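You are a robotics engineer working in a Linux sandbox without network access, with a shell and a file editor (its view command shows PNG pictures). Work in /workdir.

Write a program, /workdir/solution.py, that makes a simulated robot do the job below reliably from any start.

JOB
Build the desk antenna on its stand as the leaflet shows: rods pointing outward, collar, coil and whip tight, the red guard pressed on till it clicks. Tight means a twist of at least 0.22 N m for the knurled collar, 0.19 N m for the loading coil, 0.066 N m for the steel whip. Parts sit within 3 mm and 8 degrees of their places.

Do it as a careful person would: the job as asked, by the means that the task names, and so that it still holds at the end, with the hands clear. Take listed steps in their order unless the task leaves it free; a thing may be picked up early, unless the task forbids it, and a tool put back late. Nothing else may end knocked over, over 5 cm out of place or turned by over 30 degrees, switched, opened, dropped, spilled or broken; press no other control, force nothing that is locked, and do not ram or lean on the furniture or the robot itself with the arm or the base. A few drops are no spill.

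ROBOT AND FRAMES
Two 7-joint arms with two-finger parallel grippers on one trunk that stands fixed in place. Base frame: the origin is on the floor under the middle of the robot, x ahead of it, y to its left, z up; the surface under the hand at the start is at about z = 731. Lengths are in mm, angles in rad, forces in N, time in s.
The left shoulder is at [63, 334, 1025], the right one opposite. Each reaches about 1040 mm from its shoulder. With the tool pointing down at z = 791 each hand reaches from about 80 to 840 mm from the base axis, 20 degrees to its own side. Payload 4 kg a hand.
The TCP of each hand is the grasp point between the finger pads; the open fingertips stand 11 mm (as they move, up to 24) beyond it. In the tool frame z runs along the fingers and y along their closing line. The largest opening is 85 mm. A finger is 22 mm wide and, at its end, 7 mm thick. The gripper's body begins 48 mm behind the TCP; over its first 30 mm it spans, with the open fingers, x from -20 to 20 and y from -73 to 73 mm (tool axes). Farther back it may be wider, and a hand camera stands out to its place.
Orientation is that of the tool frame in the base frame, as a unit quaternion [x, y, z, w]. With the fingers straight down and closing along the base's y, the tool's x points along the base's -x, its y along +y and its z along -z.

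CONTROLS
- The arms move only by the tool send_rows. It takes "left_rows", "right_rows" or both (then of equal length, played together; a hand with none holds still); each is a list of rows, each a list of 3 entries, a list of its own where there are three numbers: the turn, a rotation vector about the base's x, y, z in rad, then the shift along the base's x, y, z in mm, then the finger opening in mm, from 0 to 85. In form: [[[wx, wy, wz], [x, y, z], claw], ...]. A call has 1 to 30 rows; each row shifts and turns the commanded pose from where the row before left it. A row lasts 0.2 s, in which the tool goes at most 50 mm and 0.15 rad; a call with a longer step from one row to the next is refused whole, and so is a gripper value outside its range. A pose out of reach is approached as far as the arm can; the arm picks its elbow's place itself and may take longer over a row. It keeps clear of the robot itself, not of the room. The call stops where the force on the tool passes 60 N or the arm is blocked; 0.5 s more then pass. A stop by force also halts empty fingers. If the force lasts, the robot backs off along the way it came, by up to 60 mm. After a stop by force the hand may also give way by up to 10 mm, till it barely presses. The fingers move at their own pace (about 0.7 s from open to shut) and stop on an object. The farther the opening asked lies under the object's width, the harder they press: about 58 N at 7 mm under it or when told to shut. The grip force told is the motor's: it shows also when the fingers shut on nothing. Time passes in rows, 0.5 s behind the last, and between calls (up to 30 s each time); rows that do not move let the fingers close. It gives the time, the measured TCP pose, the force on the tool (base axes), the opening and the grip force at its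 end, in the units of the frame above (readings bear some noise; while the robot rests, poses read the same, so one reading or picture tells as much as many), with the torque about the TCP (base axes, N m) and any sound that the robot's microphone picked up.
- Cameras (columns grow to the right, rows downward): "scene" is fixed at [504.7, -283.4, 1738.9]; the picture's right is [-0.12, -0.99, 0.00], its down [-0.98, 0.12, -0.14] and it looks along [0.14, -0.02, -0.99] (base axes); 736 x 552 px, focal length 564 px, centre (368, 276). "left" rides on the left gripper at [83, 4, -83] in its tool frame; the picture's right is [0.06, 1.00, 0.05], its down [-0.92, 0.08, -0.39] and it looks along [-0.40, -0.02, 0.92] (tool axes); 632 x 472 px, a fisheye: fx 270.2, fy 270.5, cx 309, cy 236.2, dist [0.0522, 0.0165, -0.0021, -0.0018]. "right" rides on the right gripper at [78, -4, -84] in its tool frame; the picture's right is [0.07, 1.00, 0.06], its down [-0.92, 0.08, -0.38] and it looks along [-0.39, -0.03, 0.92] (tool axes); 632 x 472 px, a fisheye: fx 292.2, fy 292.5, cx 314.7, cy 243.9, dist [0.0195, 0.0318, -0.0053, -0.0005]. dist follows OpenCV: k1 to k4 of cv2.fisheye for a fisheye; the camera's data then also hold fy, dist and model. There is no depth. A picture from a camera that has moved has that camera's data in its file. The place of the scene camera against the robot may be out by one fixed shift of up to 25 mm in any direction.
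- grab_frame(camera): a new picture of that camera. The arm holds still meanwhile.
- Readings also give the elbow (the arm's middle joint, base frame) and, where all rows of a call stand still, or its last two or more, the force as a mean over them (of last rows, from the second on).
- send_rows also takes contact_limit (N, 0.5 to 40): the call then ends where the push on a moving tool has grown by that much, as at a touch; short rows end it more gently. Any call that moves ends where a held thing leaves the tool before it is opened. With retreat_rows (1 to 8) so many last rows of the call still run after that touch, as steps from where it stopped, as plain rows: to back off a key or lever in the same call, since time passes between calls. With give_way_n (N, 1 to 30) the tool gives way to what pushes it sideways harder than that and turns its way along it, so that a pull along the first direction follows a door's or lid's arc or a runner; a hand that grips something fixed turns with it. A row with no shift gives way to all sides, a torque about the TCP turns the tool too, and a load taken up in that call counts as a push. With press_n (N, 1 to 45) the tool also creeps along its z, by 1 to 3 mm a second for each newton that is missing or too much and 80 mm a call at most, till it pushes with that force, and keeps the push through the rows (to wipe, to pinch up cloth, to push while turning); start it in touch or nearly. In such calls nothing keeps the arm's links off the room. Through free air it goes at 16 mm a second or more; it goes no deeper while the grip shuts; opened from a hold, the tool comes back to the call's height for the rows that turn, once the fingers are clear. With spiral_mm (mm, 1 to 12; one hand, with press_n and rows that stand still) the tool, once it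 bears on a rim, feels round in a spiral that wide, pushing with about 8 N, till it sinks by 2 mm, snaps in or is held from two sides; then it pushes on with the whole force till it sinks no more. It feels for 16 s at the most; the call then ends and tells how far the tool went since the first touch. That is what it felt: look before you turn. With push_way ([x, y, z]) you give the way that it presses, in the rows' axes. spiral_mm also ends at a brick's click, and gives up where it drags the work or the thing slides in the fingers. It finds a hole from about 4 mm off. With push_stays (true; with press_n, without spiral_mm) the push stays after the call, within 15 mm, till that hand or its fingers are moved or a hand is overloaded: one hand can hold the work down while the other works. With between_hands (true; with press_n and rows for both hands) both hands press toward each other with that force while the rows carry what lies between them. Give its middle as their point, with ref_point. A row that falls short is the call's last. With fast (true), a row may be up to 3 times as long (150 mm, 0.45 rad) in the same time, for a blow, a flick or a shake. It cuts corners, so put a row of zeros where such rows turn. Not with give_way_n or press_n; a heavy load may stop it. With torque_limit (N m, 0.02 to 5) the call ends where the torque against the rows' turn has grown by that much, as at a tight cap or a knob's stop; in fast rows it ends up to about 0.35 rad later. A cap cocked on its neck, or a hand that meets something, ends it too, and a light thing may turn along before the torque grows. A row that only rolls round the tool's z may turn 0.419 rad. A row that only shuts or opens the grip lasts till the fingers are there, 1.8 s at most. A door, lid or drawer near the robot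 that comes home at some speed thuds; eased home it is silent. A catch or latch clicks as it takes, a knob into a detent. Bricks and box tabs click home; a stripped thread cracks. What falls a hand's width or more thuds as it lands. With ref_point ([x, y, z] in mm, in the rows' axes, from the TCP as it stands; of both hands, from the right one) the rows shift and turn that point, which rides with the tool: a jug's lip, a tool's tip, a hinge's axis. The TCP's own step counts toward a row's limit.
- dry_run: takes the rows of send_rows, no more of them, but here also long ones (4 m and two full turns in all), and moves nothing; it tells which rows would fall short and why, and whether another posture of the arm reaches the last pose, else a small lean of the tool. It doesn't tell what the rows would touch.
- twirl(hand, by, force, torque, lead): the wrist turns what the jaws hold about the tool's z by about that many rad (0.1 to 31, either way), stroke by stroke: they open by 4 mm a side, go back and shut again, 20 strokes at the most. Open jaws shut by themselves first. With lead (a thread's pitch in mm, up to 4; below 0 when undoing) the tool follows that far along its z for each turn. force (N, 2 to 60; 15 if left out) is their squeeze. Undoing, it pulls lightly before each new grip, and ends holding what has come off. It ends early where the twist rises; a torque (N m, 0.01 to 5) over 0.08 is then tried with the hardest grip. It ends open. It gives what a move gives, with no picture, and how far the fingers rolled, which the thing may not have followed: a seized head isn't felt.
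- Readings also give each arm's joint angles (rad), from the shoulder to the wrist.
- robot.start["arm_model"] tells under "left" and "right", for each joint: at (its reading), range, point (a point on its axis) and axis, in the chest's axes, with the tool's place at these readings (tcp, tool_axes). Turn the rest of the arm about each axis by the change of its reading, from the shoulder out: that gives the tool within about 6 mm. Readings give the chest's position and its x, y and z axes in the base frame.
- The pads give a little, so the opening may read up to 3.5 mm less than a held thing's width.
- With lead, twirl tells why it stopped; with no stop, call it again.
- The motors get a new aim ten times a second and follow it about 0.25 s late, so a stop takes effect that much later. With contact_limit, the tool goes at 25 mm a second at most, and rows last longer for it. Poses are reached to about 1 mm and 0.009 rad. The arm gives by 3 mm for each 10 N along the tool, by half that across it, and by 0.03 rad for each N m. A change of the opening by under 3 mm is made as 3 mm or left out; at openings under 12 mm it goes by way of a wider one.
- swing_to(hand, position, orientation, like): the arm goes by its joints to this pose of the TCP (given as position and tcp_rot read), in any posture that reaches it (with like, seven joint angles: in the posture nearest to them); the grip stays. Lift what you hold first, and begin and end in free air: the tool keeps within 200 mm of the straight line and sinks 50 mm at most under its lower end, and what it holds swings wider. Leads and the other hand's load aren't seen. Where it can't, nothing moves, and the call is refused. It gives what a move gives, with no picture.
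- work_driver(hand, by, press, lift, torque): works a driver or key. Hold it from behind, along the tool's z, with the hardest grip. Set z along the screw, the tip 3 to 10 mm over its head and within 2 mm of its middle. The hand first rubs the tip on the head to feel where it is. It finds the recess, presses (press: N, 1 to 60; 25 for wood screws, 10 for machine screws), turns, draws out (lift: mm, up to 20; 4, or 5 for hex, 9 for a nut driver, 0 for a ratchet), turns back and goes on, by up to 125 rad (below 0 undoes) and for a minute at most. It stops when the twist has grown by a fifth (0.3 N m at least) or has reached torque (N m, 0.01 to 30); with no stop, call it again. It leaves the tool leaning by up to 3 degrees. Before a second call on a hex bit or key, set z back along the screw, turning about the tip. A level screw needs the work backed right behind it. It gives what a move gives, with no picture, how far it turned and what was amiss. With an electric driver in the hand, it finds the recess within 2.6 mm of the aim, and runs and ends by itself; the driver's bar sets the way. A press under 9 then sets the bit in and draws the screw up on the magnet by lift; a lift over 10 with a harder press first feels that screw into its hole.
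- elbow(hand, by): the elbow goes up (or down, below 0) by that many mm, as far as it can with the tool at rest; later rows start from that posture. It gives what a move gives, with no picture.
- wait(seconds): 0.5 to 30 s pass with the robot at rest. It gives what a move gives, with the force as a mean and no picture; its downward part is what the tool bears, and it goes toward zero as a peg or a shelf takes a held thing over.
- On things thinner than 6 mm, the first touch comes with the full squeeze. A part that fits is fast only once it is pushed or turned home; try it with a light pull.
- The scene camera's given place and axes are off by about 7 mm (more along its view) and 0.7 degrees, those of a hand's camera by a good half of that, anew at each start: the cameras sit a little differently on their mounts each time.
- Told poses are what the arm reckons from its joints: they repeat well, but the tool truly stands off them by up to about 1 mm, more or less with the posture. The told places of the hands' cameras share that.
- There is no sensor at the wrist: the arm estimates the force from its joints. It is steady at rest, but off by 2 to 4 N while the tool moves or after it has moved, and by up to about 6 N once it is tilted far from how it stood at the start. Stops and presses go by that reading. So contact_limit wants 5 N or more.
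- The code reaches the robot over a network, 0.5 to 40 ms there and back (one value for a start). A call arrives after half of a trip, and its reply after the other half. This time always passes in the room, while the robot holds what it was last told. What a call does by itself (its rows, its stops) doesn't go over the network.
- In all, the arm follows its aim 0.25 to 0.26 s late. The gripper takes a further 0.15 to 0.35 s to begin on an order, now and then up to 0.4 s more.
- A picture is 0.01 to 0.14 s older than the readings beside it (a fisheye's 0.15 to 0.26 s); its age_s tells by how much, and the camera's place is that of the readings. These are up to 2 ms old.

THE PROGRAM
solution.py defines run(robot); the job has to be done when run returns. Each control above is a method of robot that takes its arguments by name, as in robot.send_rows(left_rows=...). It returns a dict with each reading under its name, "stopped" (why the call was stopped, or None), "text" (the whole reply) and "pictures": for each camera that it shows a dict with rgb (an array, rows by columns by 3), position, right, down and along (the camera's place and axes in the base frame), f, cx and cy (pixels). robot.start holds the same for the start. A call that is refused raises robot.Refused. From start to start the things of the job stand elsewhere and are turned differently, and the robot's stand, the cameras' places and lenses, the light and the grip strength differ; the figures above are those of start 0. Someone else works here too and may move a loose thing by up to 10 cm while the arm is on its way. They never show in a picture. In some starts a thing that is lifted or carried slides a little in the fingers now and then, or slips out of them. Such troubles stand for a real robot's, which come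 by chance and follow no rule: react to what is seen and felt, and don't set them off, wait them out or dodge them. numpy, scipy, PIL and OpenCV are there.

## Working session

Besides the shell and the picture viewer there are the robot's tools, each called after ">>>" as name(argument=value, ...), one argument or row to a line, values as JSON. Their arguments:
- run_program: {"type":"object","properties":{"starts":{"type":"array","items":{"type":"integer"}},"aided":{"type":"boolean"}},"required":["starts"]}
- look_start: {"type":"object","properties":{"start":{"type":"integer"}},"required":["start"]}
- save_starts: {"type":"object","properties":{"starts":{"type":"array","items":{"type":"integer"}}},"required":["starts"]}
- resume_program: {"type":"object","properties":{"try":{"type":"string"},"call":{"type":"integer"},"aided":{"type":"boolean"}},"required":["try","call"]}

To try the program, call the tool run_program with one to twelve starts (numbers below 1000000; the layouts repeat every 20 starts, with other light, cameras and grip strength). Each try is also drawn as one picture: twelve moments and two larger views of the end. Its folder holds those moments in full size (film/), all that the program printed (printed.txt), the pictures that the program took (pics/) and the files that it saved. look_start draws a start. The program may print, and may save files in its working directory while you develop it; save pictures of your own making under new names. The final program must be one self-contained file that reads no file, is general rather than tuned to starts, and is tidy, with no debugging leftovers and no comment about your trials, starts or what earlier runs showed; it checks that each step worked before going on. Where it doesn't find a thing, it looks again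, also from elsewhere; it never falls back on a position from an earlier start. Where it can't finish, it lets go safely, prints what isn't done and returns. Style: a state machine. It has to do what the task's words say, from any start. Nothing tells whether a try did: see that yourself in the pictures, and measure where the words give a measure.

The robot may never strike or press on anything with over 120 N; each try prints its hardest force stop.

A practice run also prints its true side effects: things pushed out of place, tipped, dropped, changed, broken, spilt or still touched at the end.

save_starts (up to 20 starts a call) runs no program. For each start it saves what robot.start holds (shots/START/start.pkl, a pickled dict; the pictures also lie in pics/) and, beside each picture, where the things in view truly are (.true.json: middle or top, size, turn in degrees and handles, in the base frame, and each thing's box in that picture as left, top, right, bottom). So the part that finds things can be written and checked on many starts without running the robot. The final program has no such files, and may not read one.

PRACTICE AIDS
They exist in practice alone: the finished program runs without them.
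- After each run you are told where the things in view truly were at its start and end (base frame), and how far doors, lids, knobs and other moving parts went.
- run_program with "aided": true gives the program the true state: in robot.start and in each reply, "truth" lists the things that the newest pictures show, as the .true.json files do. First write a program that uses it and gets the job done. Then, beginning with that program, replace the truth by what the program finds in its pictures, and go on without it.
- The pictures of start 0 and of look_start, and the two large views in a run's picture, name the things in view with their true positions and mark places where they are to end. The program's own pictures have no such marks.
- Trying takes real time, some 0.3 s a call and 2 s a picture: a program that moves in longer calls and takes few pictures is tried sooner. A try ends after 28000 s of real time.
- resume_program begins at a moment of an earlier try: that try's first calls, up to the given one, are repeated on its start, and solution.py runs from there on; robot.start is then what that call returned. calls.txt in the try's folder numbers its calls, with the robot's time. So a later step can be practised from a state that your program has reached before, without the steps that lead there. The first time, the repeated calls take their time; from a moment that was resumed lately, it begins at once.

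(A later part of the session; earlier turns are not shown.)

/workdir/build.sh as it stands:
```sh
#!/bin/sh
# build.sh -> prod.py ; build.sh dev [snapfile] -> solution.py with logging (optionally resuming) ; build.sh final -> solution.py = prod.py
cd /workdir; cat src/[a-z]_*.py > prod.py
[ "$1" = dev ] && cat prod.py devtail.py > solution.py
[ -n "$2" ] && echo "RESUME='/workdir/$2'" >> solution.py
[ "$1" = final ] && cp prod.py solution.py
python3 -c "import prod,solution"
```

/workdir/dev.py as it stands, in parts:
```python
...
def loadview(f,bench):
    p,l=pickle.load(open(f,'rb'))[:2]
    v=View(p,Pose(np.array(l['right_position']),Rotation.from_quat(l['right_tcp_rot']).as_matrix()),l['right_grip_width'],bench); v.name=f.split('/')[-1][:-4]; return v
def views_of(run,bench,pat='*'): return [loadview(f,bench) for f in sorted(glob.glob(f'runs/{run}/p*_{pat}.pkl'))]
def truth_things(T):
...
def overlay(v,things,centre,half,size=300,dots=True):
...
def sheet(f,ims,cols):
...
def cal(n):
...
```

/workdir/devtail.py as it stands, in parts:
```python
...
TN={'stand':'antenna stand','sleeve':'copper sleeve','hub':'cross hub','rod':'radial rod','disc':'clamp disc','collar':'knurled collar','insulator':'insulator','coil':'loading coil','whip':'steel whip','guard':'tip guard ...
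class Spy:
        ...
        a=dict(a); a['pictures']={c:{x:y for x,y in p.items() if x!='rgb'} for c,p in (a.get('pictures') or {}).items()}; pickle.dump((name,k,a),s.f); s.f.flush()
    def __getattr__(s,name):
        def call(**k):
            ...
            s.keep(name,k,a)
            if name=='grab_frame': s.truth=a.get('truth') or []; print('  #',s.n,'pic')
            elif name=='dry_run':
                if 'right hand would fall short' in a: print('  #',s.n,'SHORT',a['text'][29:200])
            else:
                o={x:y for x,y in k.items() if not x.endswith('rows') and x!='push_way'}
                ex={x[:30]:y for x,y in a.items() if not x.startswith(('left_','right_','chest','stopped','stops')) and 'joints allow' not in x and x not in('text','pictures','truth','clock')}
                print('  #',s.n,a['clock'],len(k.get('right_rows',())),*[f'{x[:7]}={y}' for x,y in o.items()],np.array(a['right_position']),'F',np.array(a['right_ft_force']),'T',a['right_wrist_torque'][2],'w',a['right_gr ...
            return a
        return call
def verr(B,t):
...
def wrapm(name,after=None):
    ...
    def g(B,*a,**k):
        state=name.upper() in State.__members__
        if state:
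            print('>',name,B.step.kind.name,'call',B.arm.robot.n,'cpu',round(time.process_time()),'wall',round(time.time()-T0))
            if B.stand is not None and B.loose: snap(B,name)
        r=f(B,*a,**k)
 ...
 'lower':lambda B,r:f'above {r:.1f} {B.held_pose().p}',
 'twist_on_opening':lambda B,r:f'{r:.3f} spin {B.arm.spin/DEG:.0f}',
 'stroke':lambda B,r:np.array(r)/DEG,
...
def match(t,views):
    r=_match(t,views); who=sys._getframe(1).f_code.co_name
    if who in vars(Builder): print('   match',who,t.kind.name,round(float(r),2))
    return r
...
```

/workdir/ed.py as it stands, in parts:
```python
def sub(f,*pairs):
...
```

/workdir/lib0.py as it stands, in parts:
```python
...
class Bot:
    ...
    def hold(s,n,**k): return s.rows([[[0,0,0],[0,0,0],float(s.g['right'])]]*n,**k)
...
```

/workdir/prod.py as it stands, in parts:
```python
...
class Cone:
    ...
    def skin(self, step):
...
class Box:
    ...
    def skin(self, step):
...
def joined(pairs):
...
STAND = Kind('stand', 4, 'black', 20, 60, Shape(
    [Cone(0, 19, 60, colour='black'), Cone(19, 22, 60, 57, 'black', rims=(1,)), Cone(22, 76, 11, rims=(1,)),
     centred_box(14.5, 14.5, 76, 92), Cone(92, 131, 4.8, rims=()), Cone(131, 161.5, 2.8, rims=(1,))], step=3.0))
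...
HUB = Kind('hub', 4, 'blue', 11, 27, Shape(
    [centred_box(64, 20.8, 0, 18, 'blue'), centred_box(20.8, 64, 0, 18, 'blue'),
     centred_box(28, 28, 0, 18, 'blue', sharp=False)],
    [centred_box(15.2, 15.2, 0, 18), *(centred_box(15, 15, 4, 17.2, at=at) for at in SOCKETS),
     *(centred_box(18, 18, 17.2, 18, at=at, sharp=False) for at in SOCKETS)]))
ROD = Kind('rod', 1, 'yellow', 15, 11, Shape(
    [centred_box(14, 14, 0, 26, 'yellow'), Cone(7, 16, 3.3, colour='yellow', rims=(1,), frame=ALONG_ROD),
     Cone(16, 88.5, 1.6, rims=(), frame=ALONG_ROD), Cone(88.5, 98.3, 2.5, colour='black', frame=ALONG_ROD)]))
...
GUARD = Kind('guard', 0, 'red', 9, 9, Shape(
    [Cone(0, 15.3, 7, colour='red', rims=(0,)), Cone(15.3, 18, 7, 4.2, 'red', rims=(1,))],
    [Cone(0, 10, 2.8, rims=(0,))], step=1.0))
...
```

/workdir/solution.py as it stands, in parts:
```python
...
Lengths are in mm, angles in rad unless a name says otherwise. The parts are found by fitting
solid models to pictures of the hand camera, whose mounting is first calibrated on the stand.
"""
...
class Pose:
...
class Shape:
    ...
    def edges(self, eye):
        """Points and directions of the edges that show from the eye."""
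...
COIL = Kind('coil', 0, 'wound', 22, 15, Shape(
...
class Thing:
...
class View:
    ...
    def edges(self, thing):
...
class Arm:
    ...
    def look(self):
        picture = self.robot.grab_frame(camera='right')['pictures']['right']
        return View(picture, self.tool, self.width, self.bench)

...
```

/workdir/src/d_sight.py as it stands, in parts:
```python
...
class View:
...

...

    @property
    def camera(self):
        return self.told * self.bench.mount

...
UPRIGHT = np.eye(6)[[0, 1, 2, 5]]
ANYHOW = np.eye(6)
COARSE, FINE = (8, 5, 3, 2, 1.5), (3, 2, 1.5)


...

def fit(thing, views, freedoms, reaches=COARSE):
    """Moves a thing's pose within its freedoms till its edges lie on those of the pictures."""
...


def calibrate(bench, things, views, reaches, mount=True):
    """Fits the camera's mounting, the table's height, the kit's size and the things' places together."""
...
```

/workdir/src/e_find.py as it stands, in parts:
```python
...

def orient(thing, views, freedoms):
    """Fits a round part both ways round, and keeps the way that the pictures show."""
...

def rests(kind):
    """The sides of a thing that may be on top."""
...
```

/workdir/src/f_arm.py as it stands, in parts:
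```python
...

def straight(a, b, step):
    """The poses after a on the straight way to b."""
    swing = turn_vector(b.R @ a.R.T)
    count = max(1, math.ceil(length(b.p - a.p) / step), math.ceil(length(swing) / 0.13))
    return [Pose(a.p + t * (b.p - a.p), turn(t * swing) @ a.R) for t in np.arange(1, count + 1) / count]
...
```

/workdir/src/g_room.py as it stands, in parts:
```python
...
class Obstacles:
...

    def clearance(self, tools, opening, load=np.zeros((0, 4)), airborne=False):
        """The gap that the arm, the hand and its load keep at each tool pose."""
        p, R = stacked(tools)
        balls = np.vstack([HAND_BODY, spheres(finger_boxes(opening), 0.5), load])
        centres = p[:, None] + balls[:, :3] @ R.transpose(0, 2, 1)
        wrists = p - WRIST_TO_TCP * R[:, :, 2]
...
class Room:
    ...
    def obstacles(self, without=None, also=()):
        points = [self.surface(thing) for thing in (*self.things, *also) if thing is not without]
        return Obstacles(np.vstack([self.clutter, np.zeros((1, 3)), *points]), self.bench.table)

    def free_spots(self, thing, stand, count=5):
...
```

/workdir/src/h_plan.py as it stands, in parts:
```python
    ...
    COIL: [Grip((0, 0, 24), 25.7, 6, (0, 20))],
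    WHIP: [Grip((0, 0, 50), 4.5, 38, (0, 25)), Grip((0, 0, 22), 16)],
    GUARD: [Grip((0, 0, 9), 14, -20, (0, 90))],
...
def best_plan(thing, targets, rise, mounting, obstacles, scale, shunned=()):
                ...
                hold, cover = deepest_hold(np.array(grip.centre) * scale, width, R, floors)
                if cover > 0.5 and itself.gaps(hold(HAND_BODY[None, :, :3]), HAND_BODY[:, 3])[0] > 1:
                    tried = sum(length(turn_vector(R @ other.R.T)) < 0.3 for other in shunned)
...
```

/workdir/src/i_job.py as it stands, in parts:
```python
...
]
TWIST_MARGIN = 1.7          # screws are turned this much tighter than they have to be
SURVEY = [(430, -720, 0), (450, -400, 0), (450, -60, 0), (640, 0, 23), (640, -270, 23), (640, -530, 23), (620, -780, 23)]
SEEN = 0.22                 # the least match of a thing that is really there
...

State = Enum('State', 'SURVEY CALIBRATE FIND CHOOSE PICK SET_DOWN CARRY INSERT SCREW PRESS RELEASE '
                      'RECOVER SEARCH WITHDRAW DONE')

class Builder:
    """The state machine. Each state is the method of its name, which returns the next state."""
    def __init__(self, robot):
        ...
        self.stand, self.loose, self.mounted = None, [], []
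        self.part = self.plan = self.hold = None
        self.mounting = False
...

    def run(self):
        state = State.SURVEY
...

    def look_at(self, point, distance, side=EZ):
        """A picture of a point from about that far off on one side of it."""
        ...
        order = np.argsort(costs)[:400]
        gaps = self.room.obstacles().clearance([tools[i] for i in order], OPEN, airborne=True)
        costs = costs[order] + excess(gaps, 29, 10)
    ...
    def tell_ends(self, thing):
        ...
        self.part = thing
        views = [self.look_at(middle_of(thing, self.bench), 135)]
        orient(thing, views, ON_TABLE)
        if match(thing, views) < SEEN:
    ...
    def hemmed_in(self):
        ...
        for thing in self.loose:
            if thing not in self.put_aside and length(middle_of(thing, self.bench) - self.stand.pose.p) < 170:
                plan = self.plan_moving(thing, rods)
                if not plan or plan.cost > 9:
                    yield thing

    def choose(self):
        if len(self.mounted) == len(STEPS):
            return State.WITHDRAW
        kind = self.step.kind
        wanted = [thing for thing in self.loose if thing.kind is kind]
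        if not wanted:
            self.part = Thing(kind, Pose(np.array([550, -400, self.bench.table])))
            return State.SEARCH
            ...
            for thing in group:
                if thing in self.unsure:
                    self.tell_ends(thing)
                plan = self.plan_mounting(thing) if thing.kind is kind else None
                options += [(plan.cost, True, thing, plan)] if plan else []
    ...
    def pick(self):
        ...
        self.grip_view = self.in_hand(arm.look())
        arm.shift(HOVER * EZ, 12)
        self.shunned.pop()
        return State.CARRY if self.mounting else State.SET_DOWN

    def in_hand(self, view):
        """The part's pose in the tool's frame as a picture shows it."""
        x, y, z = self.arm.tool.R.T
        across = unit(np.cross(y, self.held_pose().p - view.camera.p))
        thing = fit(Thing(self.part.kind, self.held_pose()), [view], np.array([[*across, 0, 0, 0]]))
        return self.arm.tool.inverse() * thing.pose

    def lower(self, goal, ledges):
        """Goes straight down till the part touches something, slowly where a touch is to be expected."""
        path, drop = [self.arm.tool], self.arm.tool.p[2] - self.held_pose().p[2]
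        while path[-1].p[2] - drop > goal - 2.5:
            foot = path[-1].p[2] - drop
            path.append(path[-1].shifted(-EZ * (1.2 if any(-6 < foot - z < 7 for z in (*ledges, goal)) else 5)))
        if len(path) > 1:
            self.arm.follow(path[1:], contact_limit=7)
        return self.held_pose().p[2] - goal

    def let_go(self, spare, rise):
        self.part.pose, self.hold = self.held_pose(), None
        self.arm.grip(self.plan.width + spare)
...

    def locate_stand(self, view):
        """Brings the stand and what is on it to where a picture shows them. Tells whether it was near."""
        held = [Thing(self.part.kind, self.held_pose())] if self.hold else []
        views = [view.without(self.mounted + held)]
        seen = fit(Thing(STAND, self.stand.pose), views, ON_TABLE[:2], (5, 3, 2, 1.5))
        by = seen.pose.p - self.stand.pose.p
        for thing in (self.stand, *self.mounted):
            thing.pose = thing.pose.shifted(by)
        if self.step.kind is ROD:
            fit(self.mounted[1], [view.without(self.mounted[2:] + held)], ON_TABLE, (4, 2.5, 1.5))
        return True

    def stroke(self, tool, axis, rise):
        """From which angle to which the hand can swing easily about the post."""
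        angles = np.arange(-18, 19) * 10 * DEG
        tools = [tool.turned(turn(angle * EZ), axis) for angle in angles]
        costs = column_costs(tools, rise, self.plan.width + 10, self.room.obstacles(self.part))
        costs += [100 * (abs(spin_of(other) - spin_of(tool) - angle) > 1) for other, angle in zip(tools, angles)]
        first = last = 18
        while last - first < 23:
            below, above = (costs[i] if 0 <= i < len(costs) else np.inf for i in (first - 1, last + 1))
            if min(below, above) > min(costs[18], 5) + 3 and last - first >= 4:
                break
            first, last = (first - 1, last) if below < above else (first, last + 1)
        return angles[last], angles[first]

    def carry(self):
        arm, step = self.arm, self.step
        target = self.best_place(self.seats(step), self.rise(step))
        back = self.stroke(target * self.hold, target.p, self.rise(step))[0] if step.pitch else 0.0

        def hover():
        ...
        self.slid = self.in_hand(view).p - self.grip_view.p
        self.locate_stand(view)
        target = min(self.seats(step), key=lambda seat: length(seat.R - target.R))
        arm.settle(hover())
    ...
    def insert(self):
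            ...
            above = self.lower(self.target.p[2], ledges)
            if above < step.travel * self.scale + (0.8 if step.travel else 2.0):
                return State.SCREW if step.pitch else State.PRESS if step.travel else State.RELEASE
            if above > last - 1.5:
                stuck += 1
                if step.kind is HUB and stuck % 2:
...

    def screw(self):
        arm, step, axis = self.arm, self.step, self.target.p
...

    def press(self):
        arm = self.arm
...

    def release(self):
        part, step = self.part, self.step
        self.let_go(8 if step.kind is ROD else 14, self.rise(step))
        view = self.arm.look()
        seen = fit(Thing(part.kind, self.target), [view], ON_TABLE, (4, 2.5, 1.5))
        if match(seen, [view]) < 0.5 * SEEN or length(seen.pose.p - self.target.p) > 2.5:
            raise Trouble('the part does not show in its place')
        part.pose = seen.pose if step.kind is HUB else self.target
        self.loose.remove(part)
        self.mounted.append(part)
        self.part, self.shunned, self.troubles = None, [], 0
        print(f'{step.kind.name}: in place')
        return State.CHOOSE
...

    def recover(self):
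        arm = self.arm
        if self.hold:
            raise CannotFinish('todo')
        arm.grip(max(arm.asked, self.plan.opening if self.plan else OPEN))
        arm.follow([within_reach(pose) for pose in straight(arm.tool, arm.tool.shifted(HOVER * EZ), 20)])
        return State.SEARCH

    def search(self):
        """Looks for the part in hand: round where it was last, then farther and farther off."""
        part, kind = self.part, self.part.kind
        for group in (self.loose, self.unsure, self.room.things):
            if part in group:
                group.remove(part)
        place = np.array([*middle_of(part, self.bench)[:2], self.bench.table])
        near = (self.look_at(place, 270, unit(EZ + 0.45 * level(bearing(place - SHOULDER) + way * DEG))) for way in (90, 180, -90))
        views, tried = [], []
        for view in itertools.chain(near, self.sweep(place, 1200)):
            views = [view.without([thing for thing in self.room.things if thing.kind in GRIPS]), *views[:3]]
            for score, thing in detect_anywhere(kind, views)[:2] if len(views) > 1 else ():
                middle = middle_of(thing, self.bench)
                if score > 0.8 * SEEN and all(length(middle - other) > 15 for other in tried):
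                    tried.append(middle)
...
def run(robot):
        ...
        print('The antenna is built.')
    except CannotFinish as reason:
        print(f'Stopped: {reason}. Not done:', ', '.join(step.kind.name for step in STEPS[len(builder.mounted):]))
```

```bash
cd /workdir && sed -n '1,8p;376,384p' runs/013_start2/calls.txt | cut -c1-150; tail -2 runs/013_start2/calls.txt | cut -c1-150
cat >> dev.py <<'EOF'
class Run:
    def __init__(s,name):
        s.dir='runs/'+name; s.calls=[]; f=open(s.dir+'/replies.pkl','rb')
        while True:
            try: s.calls.append(pickle.load(f))
            except Exception: break
        import re; m=re.search(r"^RESUME='.*/(\d+)_",open(s.dir+'/solution.py').read(),re.M); s.off=int(m.group(1)) if m else 0
        s.calls=[None]*s.off+s.calls
        g=[i for i,c in enumerate(s.calls) if c and c[0]=='grab_frame']; fs=sorted(glob.glob(s.dir+'/pics/*_right.png'),key=lambda f:int(f.split('/')[-1].split('_')[0]))
        s.pics=dict(zip(g,fs[len(fs)-len(g):]))
    def state(s,n):
        fs=sorted(glob.glob(s.dir+'/snap/*.pkl'),key=lambda f:(int(f.split('/')[-1].split('_')[0]),os.path.getmtime(f))); f=[f for f in fs if int(f.split('/')[-1].split('_')[0])<=n][-1]
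        class U(pickle.Unpickler):
            def persistent_load(u,i): return globals()[i]
        d,things,asked=U(open(f,'rb')).load()
        class R: start=[c for c in s.calls[:n+1] if c and 'right_position' in c[2]][-1][2]
        B=Builder(R()); vars(B.bench).update(vars(d.pop('bench'))); vars(B).update(d); B.room.things=things; B.arm.asked=asked
        z=np.load(s.dir+'/snap/room.npz'); B.room.clutter,B.room.bare=z['c'],z['b']; return B
    def view(s,n,bench):
        p=dict(s.calls[n][2]['pictures']['right']); p['rgb']=cv2.imread(s.pics[n])[...,::-1]
        l=[c for c in s.calls[:n+1] if c and 'right_position' in c[2]][-1][2]
        return View(p,Pose(np.array(l['right_position']),Rotation.from_quat(l['right_tcp_rot']).as_matrix()),l['right_grip_width'],bench)
    def truth(s,n): return s.calls[n][2].get('truth') or []
def whole(v,things=(),k=1.0):
    im=np.clip(v.rgb,0,255).astype(np.uint8); im=cv2.resize(im,None,fx=k,fy=k,interpolation=cv2.INTER_AREA)
    for t in things:
        for u in v.edges(t)[1]: cv2.circle(im,(int(u[0]*16*k),int(u[1]*16*k)),8,(0,255,0),-1,cv2.LINE_AA,4)
    return im
EOF
cat > t11.py <<'EOF'
from dev import *
r=Run('013_start2'); B=r.state(376); coil=[t for t in B.loose if t.kind is COIL][0]; print(coil.pose.p,coil.pose.R[:,2])
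v=r.view(379,B.bench); v2=r.view(382,B.bench)
a=fit(Thing(COIL,coil.pose),[v],ON_TABLE); b=fit(reversed_copy(coil,B.bench),[v],ON_TABLE); print(match(a,[v]),match(b,[v]),match(a,[v2]),match(b,[v2]))
c=middle_of(coil,B.bench)
sheet('v/a.png',[overlay(v,[a],c,45,400),overlay(v,[b],c,45,400),overlay(v2,B.room.things,c,110,400)],3)
EOF
python3 t11.py
```

```text
1 4.3 s send_rows
2 4.3 s dry_run
3 10.9 s send_rows
4 12.0 s send_rows
5 12.0 s grab_frame
6 12.0 s dry_run
7 14.5 s send_rows
8 14.5 s grab_frame
376 639.2 s grab_frame
377 639.7 s dry_run
378 643.8 s send_rows
379 643.8 s grab_frame
380 644.5 s dry_run
381 648.9 s send_rows
382 648.9 s grab_frame
383 649.7 s send_rows
384 650.4 s send_rows
585 1001.9 s send_rows
586 1003.0 s send_rows
[ 467.24 -207.12  743.17] [0.64 0.77 0.  ]
0.37392153313706855 0.3775659335866072 0.34172343958530993 0.38292288730527946
```

View /workdir/v/a.png

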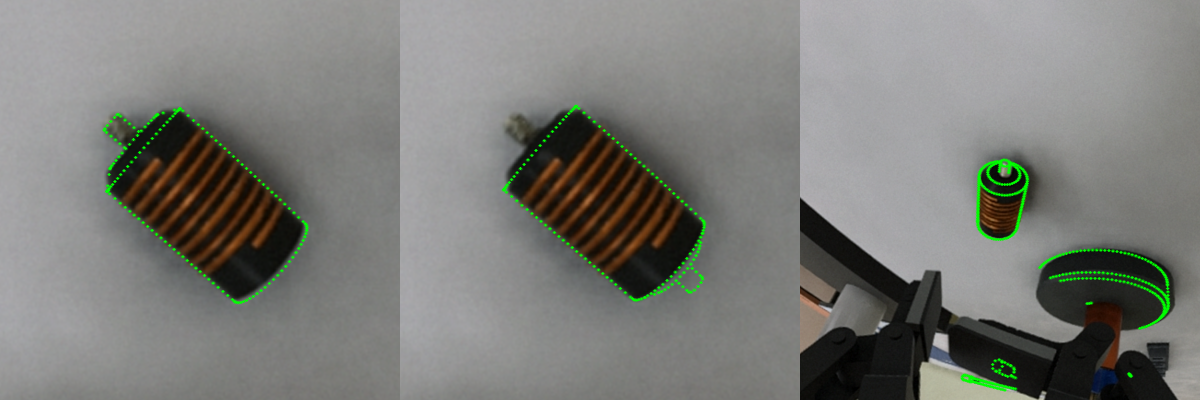

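```bash
cd /workdir && cat > t11.py <<'EOF'
from dev import *
r=Run('013_start2')
for n in (526,529,530,531,532,536,542,550,560,570,586):
    T=[t for t in r.truth(n) if t['name']=='steel whip']; print(n,r.calls[n][0],T and {k:v for k,v in T[0].items() if k in('centre','yaw','tilt','foot_top_z')})
print(r.truth(526)[:1] or r.truth(527)[:1])
r=Run('013_start9')
for n in range(158,166):
    T=[t for t in r.truth(n) if t['name']=='radial rod']; a=r.calls[n][2]
    if 'right_position' in a:
        tool=Pose(np.array(a['right_position']),Rotation.from_quat(a['right_tcp_rot']).as_matrix())
        t=min(T,key=lambda t:length(t['centre']-tool.p)) if T else None; print(n,a['clock'],t and (tool.inverse()(t['centre']),t['tilt']))
EOF
python3 t11.py
```

```text
526 grab_frame {'centre': [496.0, -317.0, 972.0], 'yaw': -140.0, 'tilt': 0, 'foot_top_z': [928.0, 1015.0]}
529 send_rows {'centre': [496.0, -316.0, 973.0], 'yaw': -140.0, 'tilt': 0, 'foot_top_z': [929.0, 1016.0]}
530 send_rows {'centre': [496.0, -316.0, 960.0], 'yaw': -140.0, 'tilt': 0, 'foot_top_z': [917.0, 1004.0]}
531 send_rows {'centre': [496.0, -316.0, 960.0], 'yaw': 0.0, 'tilt': 0, 'foot_top_z': [917.0, 1003.0]}
532 send_rows {'centre': [496.0, -316.0, 960.0], 'yaw': 0.0, 'tilt': 0, 'foot_top_z': [917.0, 1003.0]}
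536 send_rows {'centre': [496.0, -316.0, 960.0], 'yaw': -71.0, 'tilt': 0, 'foot_top_z': [916.0, 1003.0]}
542 send_rows {'centre': [496.0, -316.0, 959.0], 'yaw': 59.0, 'tilt': 0, 'foot_top_z': [916.0, 1002.0]}
550 send_rows {'centre': [496.0, -316.0, 959.0], 'yaw': 53.0, 'tilt': 0, 'foot_top_z': [916.0, 1002.0]}
560 send_rows {'centre': [496.0, -316.0, 959.0], 'yaw': 32.0, 'tilt': 0, 'foot_top_z': [916.0, 1002.0]}
570 send_rows {'centre': [496.0, -316.0, 959.0], 'yaw': 11.0, 'tilt': 0, 'foot_top_z': [916.0, 1002.0]}
586 send_rows {'centre': [496.0, -316.0, 959.0], 'yaw': -24.0, 'tilt': 0, 'foot_top_z': [916.0, 1002.0]}
[{'name': 'antenna stand', 'centre': [496.0, -316.0, 806.0], 'size': [113.0, 113.0, 152.0], 'yaw': -172.0, 'tilt': 0, 'foot_top_z': [730.0, 882.0]}]
158 234.0 (array([37.75, -1.05, 30.96]), 0)
160 235.4 (array([37.  ,  0.49, 35.81]), 1)
162 242.2 (array([37.89,  0.71, 36.1 ]), 2)
163 244.3 (array([37.16,  0.58, 36.05]), 2)
165 245.1 (array([37.69,  0.76, 36.63]), 2)
```

```bash
cd /workdir && cat > e1.py <<'EOF'
from ed import sub
sub('d_sight.py', ('def fit(thing, views', 'def calibrate('), '''def fit_together(things, sights, freedoms, reaches, about=None):
    """Moves things as one body, within some freedoms, till their edges lie on those of their pictures."""
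    stiffness = 0.1 + 30 * np.linalg.norm(freedoms[:, 3:], axis=1)
    for reach in reaches:
        terms = [edge_terms(view, thing, reach) for thing, views in zip(things, sights) for view in views]
        if any(terms):
            points, rates, offsets, weights = joined(filter(None, terms))
            pivot = points.mean(0) if about is None else about
            step = robust_step(twist_rates(points, rates, pivot) @ freedoms.T, offsets, weights, reach, stiffness)
            for thing in things:
                thing.pose = moved(thing.pose, step @ freedoms, pivot)


def fit(thing, views, freedoms, reaches=COARSE, about=None):
    fit_together([thing], [views], freedoms, reaches, about)
    return thing


''', "ANYHOW = np.eye(6)\n", "ANYHOW = np.eye(6)\nRISING, SPINNING = np.eye(6)[[2]], np.eye(6)[[5]]\n")
sub('e_find.py', ('def orient(', 'def rests('), '''def stud_match(thing, views):
    """How rough the picture that sees the coil most from its side is where the stud should be."""
    view = min(views, key=lambda view: abs(unit(view.eye(thing) - 48 * EZ)[2]))
    stud = thing.pose(COIL.shape.skin[COIL.shape.skin[:, 2] > 47] * view.bench.scale)
    return float(np.linalg.norm(sample(view.grain, view.project(stud)), axis=1).mean()) + 2 * match(thing, views)


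def orient(thing, views, freedoms):
    """Fits a round part both ways round, and keeps the way that the pictures show."""
    both = [fit(one, views, freedoms) for one in (reversed_copy(thing, views[0].bench), thing)]
    judge = {GUARD: outline_match, COIL: stud_match}.get(thing.kind, match) if abs(thing.pose.R[2, 2]) < 0.7 else match
    thing.pose = max(both, key=lambda one: judge(one, views)).pose


''')
sub('g_room.py', '''    def clearance(self, tools, opening, load=np.zeros((0, 4)), airborne=False):
        """The gap that the arm, the hand and its load keep at each tool pose."""
        p, R = stacked(tools)
        balls = np.vstack([HAND_BODY, spheres(finger_boxes(opening), 0.5), load])
''', '''    def clearance(self, tools, openings, load=np.zeros((0, 4)), airborne=False):
        """The gap that the arm, the hand and its load keep at each tool pose, with the fingers within some openings."""
        p, R = stacked(tools)
        openings = np.linspace(np.min(openings), np.max(openings), 1 + math.ceil((np.ptp(openings) - 2) / 30))
        balls = np.vstack([HAND_BODY, *(spheres(finger_boxes(opening), 0.5) for opening in openings), load])
''', '''        points = [self.surface(thing) for thing in (*self.things, *also) if thing is not without]
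        return Obstacles(np.vstack([self.clutter, np.zeros((1, 3)), *points]), self.bench.table)
''', '''        things = [thing for thing in (*self.things, *also) if thing is not without]
        things += [Thing(ROD, rod.pose * Pose(np.zeros(3), turn(play * 3 * DEG))) for play in (EY, -EY, EZ, -EZ)
                   for rod in things if rod.kind is ROD and rod.pose.p[2] > self.bench.table + 50]
        return Obstacles(np.vstack([self.clutter, np.zeros((1, 3)), *map(self.surface, things)]), self.bench.table)
''')
sub('f_arm.py', '''def straight(a, b, step):''', '''def straight(a, b, step, angle=0.13):''', 'length(swing) / 0.13)', 'length(swing) / angle)')
sub('h_plan.py', "WHIP: [Grip((0, 0, 50), 4.5, 38, (0, 25)), Grip((0, 0, 22), 16)],", "WHIP: [Grip((0, 0, 25), 16, 8, (0, 35))],",
 "HAND_BODY[:, 3])[0] > 1:", "HAND_BODY[:, 3])[0] > 1.5:")
sub('i_job.py',
"TWIST_MARGIN = 1.7          # screws are turned this much tighter than they have to be\n", "",
("State = Enum(", "class Builder"), '''State = Enum('State', 'SURVEY CALIBRATE FIND CHOOSE PICK SET_DOWN CARRY INSERT SCREW TIGHTEN PRESS RELEASE '
                      'RECOVER SEARCH WITHDRAW DONE')


''',
("        self.part = self.plan = self.hold = None", "    @property\n    def step"), '''        self.part = self.plan = None
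        self.hold = None            # the tool in the frame of the part, while it is in the hand
        self.grip_view = None
        self.mounting = False       # whether the part goes to the stand, or to a better place on the table
        self.target = None
        self.arc = (0.0, 0.0)       # the angles between which the hand swings while it screws
        self.above = 0.0            # how far the part still has to be screwed down
        self.unsure = []            # lying parts whose ends have not been told apart yet
        self.put_aside = []
        self.shunned = []           # holds that failed in this step
        self.troubles, self.failed = 0, None

''',
("    def run(self):", "    def look_at("), '''    def run(self, state=State.SURVEY, last=(State.DONE,)):
        while state not in last:
            try:
                state = getattr(self, state.name.lower())()
            except (Trouble, self.arm.robot.Refused) as trouble:
                self.troubles, self.failed = self.troubles + 1, state
                print(f'{self.step.kind.name}, {state.name.lower()}: {trouble}')
                if self.troubles > TRIES:
                    raise CannotFinish(str(trouble))
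                if self.part and state is not State.WITHDRAW:
                    state = State.RECOVER

    def give_up(self):
        """Puts down what is in the hand and takes the hand away."""
        self.troubles = TRIES - 3
        with contextlib.suppress(CannotFinish):
            if self.part:
                self.run(State.RECOVER, (State.CHOOSE, State.SEARCH))
            if self.stand:
                self.run(State.WITHDRAW)

    # ------------------------------------------------------------ moving and looking

    def travel(self, goal, opening=None):
        """Takes the hand, with what it holds, to a pose by the lowest way that is free."""
        arm, start = self.arm, self.arm.tool
        obstacles, load = self.room.obstacles(self.hold and self.part), np.zeros((0, 4))
        if self.hold:
            points = self.hold.inverse()(self.part.kind.shape.hull * self.scale)
            points = points[np.unique(np.round(points / 7), axis=0, return_index=True)[1]]
            load = np.column_stack([points, np.ones(len(points))])
        openings = (arm.width, opening or arm.width)
        ends = obstacles.clearance([start, goal], openings, load, True) - 0.5

        def needed(pose, margin):
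            apart = [length((pose.p - end.p)[:2]) + 40 * length(pose.R - end.R) for end in (start, goal)]
            return min(12 + margin, *(np.minimum(ends, margin) + 0.15 * np.array(apart)))

        def spare(poses, margin):
            gaps = obstacles.clearance(poses, openings, load, True)
            return gaps, min(gap - needed(pose, margin) for gap, pose in zip(gaps, poses))

        for margin, path in itertools.product((5, 0.8), routes(start, arm.spin, goal, 32 if self.hold else 48)):
            gaps, left = spare([start, *path], margin)
            legs = list(zip([start, *path], path, np.minimum(gaps[1:], gaps[:-1]) < 29))
            narrows = [start, *(pose for a, b, narrow in legs if narrow for pose in straight(a, b, 7, 0.05))]
            if left >= 0 and spare(narrows, margin)[1] >= 0 and arm.can_follow(path):
                arm.asked = opening or arm.asked
                arm.follow([pose for a, b, narrow in legs for pose in straight(a, b, 17 if narrow else 49)], rest=2)
                return
        raise NoWay('no free way for the arm')

''',
"clearance([tools[i] for i in order], OPEN, airborne=True)", "clearance([tools[i] for i in order], (25, OPEN), airborne=True)",
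'''        views = [self.look_at(middle_of(thing, self.bench), 135)]
''', '''        view = self.look_at(middle_of(thing, self.bench), 135)
        views = [view.without(self.in_front(thing, view))]
''',
'''                plan = self.plan_moving(thing, rods)
                if not plan or plan.cost > 9:
                    yield thing
''', '''                now, then = self.plan_moving(thing), self.plan_moving(thing, rods)
                if now and (not then or then.cost > now.cost + 2):
                    yield thing
''', "self.stand.pose.p) < 170:", "self.stand.pose.p) < 230:",
'''            return State.WITHDRAW
        kind = self.step.kind
''', '''            return State.WITHDRAW
        while self.unsure:
            self.tell_ends(self.unsure[0])
        kind = self.step.kind
''', '''                if thing in self.unsure:
                    self.tell_ends(thing)
''', '',
'''        arm.shift(HOVER * EZ, 12)
        self.shunned.pop()
        return State.CARRY if self.mounting else State.SET_DOWN
''', '''        self.shunned.pop()
        if self.mounting and self.over_seat():
            return State.INSERT
        self.lift()
        return State.CARRY if self.mounting else State.SET_DOWN

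    def over_seat(self):
        """Whether the part has come to lie right on its way into its place."""
        part = self.part.pose
        self.target = min(self.seats(self.step), key=lambda seat: length(seat.R - part.R))
        return length((self.target.p - part.p)[:2]) < 3 and length(self.target.R - part.R) < 0.2

    def lift(self):
        """Lifts the part straight up; gently and clear of the post if it is on the stand."""
        part = self.held_pose()
        if length((part.p - self.stand.pose.p)[:2]) > 35:
            self.arm.shift(HOVER * EZ, 12)
            return
        goal = self.arm.tool.shifted(max(self.nominal(self.step.ledges[0]) + 12 - part.p[2], 5) * EZ)
        if all(self.arm.follow(straight(self.arm.tool, goal, 5), contact_limit=9) for _ in range(2)):
            raise Trouble('the part does not come off the stand')
''',
("    def locate_stand(", "    def stroke("), '''    def locate_stand(self, view):
        """Brings the stand and what is on it to where a picture shows them. Tells whether it does."""
        things = [self.stand, *self.mounted]
        held = [Thing(self.part.kind, self.held_pose() if self.hold else self.part.pose)]
        sights = [[view.without(things[i + 1:] + held)] for i in range(len(things))]
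        before = [thing.pose for thing in things]
        fit_together(things, sights, ON_TABLE[:2 + (len(things) > 2)], (5, 3, 2, 1.5), self.stand.pose.p)
        scores = [score for score in map(match, things, sights) if score]
        if scores and max(scores) < 0.7 * SEEN or length(self.stand.pose.p - before[0].p) > 8:
            for thing, pose in zip(things, before):
                thing.pose = pose
            return False
        return True

    def seek_stand(self):
        """Looks for the stand from farther off, when it is not where it was."""
        things, was = [self.stand, *self.mounted], self.stand.pose.p
        self.arm.follow([within_reach(pose) for pose in straight(self.arm.tool, self.arm.tool.shifted(90 * EZ), 20)])
        views = [self.look_at(was, 480, unit(EZ + 0.4 * level(bearing(was - SHOULDER) + way * DEG))) for way in (110, -110)]
        views = [view.without([Thing(self.part.kind, self.held_pose())] if self.hold else []) for view in views]
        for score, found in detect(STAND, views, [EZ], lambda points: np.linalg.norm(points - was, axis=1) < 160)[:1]:
            if score > 0.7 * SEEN:
                options = [[Thing(thing.kind, thing.pose.turned(turn(yaw * DEG * EZ), was).shifted(found.pose.p - was))
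                            for thing in things] for yaw in range(0, 360, 3)]
                best = max(options, key=lambda option: sum(match(thing, views) for thing in option[2:7] or option[:1]))
                for thing, seen in zip(things, best):
                    thing.pose = seen.pose
                return
        raise Trouble('the stand is no longer where it was')

''',
'''        self.locate_stand(view)
        target = min''', '''        if not self.locate_stand(view):
            self.seek_stand()
            raise NoWay('the stand was not where it had been')
        target = min''',
'''            if above < step.travel * self.scale + (0.8 if step.travel else 2.0):
''', '''            if above < step.travel * self.scale + (0.8 if step.travel else 2.0):
                self.above = above
                self.arc = self.stroke(self.target * self.hold, self.target.p, 0) if step.pitch else None
''',
("    def screw(self):", "    def press(self):"), '''    def stroke_angle(self):
        middle = sum(self.arc) / 2
        return middle + wrap(bearing((self.held_pose().R @ self.target.R.T)[:, 0]) - middle)

    def wind_back(self, angle):
        """Swings the open hand round the part to an angle of its stroke."""
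        self.swing(self.arm.tool, angle - self.stroke_angle())
        tool = (self.target * self.hold).turned(turn(angle * EZ), self.target.p)
        self.arm.settle(tool.shifted(max(self.above, 0) * EZ), 0.5)

    def screw(self):
        """A long stroke, with a grip so light that it slips before the stand turns along."""
        arm, step = self.arm, self.step
        begin, end = self.arc
        if self.above < -(3 + step.travel):
            raise Trouble('the thread does not take')
        if arm.asked != SHUT:
            self.wind_back(begin)
            arm.grip(self.plan.width - 3)
        first = self.stroke_angle()
        drop = min(max(self.above, 0), step.pitch * (first - end) / (2 * math.pi))
        self.swing(arm.tool, end - first, drop, torque_limit=0.35)
        self.above -= step.pitch * max(first - self.stroke_angle(), 0.3) / (2 * math.pi)
        resists = self.twist_on_opening() > max(0.6 * step.tight, 0.09 * self.above)
        return State.TIGHTEN if resists or self.above < -step.pitch else State.SCREW

    def tighten(self):
        """Short strokes with the hardest grip, each followed by a measure of the twist."""
        tight, twists = self.step.tight, []
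        self.wind_back(min(self.arc[0], max(self.stroke_angle(), self.arc[1] + 0.6)))
        while len(twists) < 2 or max(twists[-2:]) > 0.04 + 0.3 * tight:
            self.arm.grip(SHUT)
            self.swing(self.arm.tool, -0.12, rate=0.06)
            twists.append(self.twist_on_opening())
            if twists[-1] > 1.3 * tight + 0.05 or len(twists) > 2 and min(twists[-3:]) > 1.1 * tight + 0.02:
                self.wind_back(0.0)
                return State.RELEASE
            if len(twists) > 7:
                raise Trouble('the part does not get tight')
        return State.SCREW

''',
("    def release(self):", "        part.pose = seen.pose if"), '''    def release(self):
        part, step = self.part, self.step
        self.let_go(8 if step.kind is ROD else 14, self.rise(step))
        part.pose = self.target
        view = self.arm.look()
        if not self.locate_stand(view):
            self.seek_stand()
        self.target = min(self.seats(step), key=lambda seat: length(seat.R - self.target.R))
        seen = fit(Thing(part.kind, self.target), [view], ON_TABLE, (4, 2.5, 1.5))
        if match(seen, [view]) < 0.5 * SEEN or length(seen.pose.p - self.target.p) > 2.5:
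            raise Trouble('the part does not show in its place')
''',
"part.pose = seen.pose if step.kind is HUB else self.target", "part.pose = Pose(self.target.p, seen.pose.R if step.kind.folds else self.target.R)",
("    def recover(self):", "    def search(self):"), '''    def recover(self):
        """Tries again with the part if it is still in the hand, or else frees the hand to look for it."""
        arm, part = self.arm, self.part
        if self.hold and arm.width > 2:
            if self.failed is State.CARRY and self.troubles % 2:
                return State.CARRY
            if self.failed in (State.CARRY, State.INSERT, State.SET_DOWN) and self.plan.targets != [part.pose]:
                self.plan = replace(self.plan, targets=[part.pose])
                self.shunned.append(self.plan.hold)
                if self.failed is State.INSERT:
                    self.lift()
                return State.SET_DOWN
            if arm.asked == SHUT:
                self.lower(part.pose.p[2], ())
        if self.hold:
            part.pose, self.hold = self.held_pose(), None
        if self.failed not in (State.CHOOSE, State.SEARCH):
            arm.grip(max(arm.asked, self.plan.opening))
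            arm.follow([within_reach(pose) for pose in straight(arm.tool, arm.tool.shifted(HOVER * EZ), 20)])
        return State.SEARCH

''',
'''    except CannotFinish as reason:
''', '''    except CannotFinish as reason:
        builder.give_up()
''')
sub('/workdir/devtail.py', '''                o={x:y for''', '''                s.truth=a.get('truth') or []
                o={x:y for''', ''',ex or '')
            return a''', ''',ex or '',s.watch(a))
            return a''', '''    def __getattr__(s,name):''', '''    B=rel=None
    def watch(s,a):
        B=s.B
        if not(B and B.hold): s.rel=None; return ''
        T=[x for x in s.truth if x['name']==TN[B.part.kind.name]]
        if not T: return ''
        tool=Pose(np.array(a['right_position']),Rotation.from_quat(a['right_tcp_rot']).as_matrix()); c=(tool*B.hold.inverse())(B.part.kind.shape.middle*B.scale)
        x=min(T,key=lambda x:length(x['centre']-c)); rel=tool.inverse()(x['centre']); out=f"| z{x['foot_top_z'][0]:.0f} y{x['yaw']:.0f} t{x['tilt']}"
        if s.rel is None or B.arm.asked>0: s.rel=rel
        elif length(rel-s.rel)>2: out+=f"\\n! SLID {B.part.kind.name} call {s.n} {tool.R@(rel-s.rel)} t{x['tilt']}"; s.rel=rel
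        return out
    def __getattr__(s,name):''', '''        state=name.upper() in''', '''        B.arm.robot.B=B
        state=name.upper() in''', "'twist_on_opening':lambda B,r:f'{r:.3f} spin {B.arm.spin/DEG:.0f}'", "'twist_on_opening':lambda B,r:f'{r:.3f} spin {B.arm.spin/DEG:.0f} above {B.above:.1f} {held(B)} {verr(B,B.stand)}'",
"if B.stand is not None and B.loose: snap", "if B.stand is not None and B.room.things[1:]: snap",
"    if who in vars(Builder): print(", "    if who in vars(Builder) and who!='seek_stand': print(")
EOF
python3 e1.py && ./build.sh dev && cat > t11.py <<'EOF'
from dev import *
for n in (1,2,3,4,9,15):
    b,th,vs=cal(n); T,Z,s=truth_things(pickle.load(open(f'runs/011_start{n}/truth.pkl','rb'))); c=[t for t in T if t.kind is COIL][0]
    out=[]
    for v in nearest_views(vs,middle_of(c,b),3):
        a=fit(Thing(COIL,c.pose),[v],ON_TABLE); r=fit(reversed_copy(c,b),[v],ON_TABLE); out+=[(int(length(v.eye(a))),round(stud_match(a,[v]),2),round(stud_match(r,[v]),2))]
    print(n,np.array(out).tolist())
r=Run('013_start2'); B=r.state(509); t=time.time(); print(B.choose(),B.mounting,B.plan.cost,B.plan.hold.p,length(lean_of(B.part.pose*B.plan.hold))/DEG,time.time()-t)
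B=r.state(92); B.unsure=[]; t=time.time(); print(B.choose(),B.part.kind.name,B.mounting,B.plan.cost,time.time()-t)
EOF
python3 t11.py
```

```text
1 [[150.0, 1.39, 0.83], [157.0, 1.5, 1.34], [223.0, 1.45, 0.7]]
2 [[168.0, 1.55, 0.9], [205.0, 1.29, 1.21], [201.0, 1.21, 1.04]]
3 [[174.0, 1.4, 0.81], [262.0, 1.13, 1.0], [300.0, 1.47, 1.01]]
4 [[165.0, 1.5, 1.1], [212.0, 1.47, 1.31], [247.0, 1.51, 0.95]]
9 [[163.0, 1.38, 0.96], [247.0, 1.39, 0.84], [219.0, 1.56, 1.26]]
15 [[154.0, 1.28, 0.7], [167.0, 1.56, 0.7], [180.0, 0.91, 0.81]]Traceback (most recent call last):
  File "/workdir/t11.py", line 8, in <module>
    r=Run('013_start2'); B=r.state(509); t=time.time(); print(B.choose(),B.mounting,B.plan.cost,B.plan.hold.p,length(lean_of(B.part.pose*B.plan.hold))/DEG,time.time()-t)
                                                              ~~~~~~~~^^
  File "/workdir/prod.py", line 1512, in choose
    self.tell_ends(self.unsure[0])
    ~~~~~~~~~~~~~~^^^^^^^^^^^^^^^^
  File "/workdir/prod.py", line 1461, in tell_ends
    view = self.look_at(middle_of(thing, self.bench), 135)
  File "/workdir/prod.py", line 1379, in look_at
    self.travel(tools[order[i]], None if self.hold else OPEN)
    ~~~~~~~~~~~^^^^^^^^^^^^^^^^^^^^^^^^^^^^^^^^^^^^^^^^^^^^^^
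  File "/workdir/prod.py", line 1358, in travel
    if left >= 0 and spare(narrows, margin)[1] >= 0 and arm.can_follow(path):
                                                        ~~~~~~~~~~~~~~^^^^^^
  File "/workdir/prod.py", line 920, in can_follow
    answer = self.robot.dry_run(right_rows=[row(a, b, self.asked) for a, b in zip(poses, poses[1:])])
             ^^^^^^^^^^^^^^^^^^
AttributeError: 'R' object has no attribute 'dry_run'
```

```bash
cd /workdir && cat > t11.py <<'EOF'
from dev import *
r=Run('013_start2'); B=r.state(509); B.unsure=[]; t=time.time(); print(B.choose(),B.mounting,B.plan.cost,B.plan.hold.p,length(lean_of(B.part.pose*B.plan.hold))/DEG,time.time()-t)
B=r.state(92); B.unsure=[]; t=time.time(); print(B.choose(),B.part.kind.name,B.mounting,B.plan.cost,time.time()-t)
EOF
python3 t11.py; cat > lg.sh <<'EOF'
#!/bin/sh
# short digest of runs
for d in "$@"; do echo "== $d $(grep -c 'in place$' $d/log.txt) placed; $(grep '^>' $d/log.txt | tail -1)"; grep -v -e '^  #' -e '^[>=]' -e 'in place$' -e '   match' $d/log.txt | cut -c1-150 | uniq -c | sed 's/^ *1 //' | tail -${N:-14}; done
EOF
chmod +x lg.sh
```

```text
State.PICK True 2.53251836297533 [-4.44  0.   35.57] 19.999999999941526 1.039900541305542
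State.PICK coil False 5.212684674032018 6.068880319595337
```

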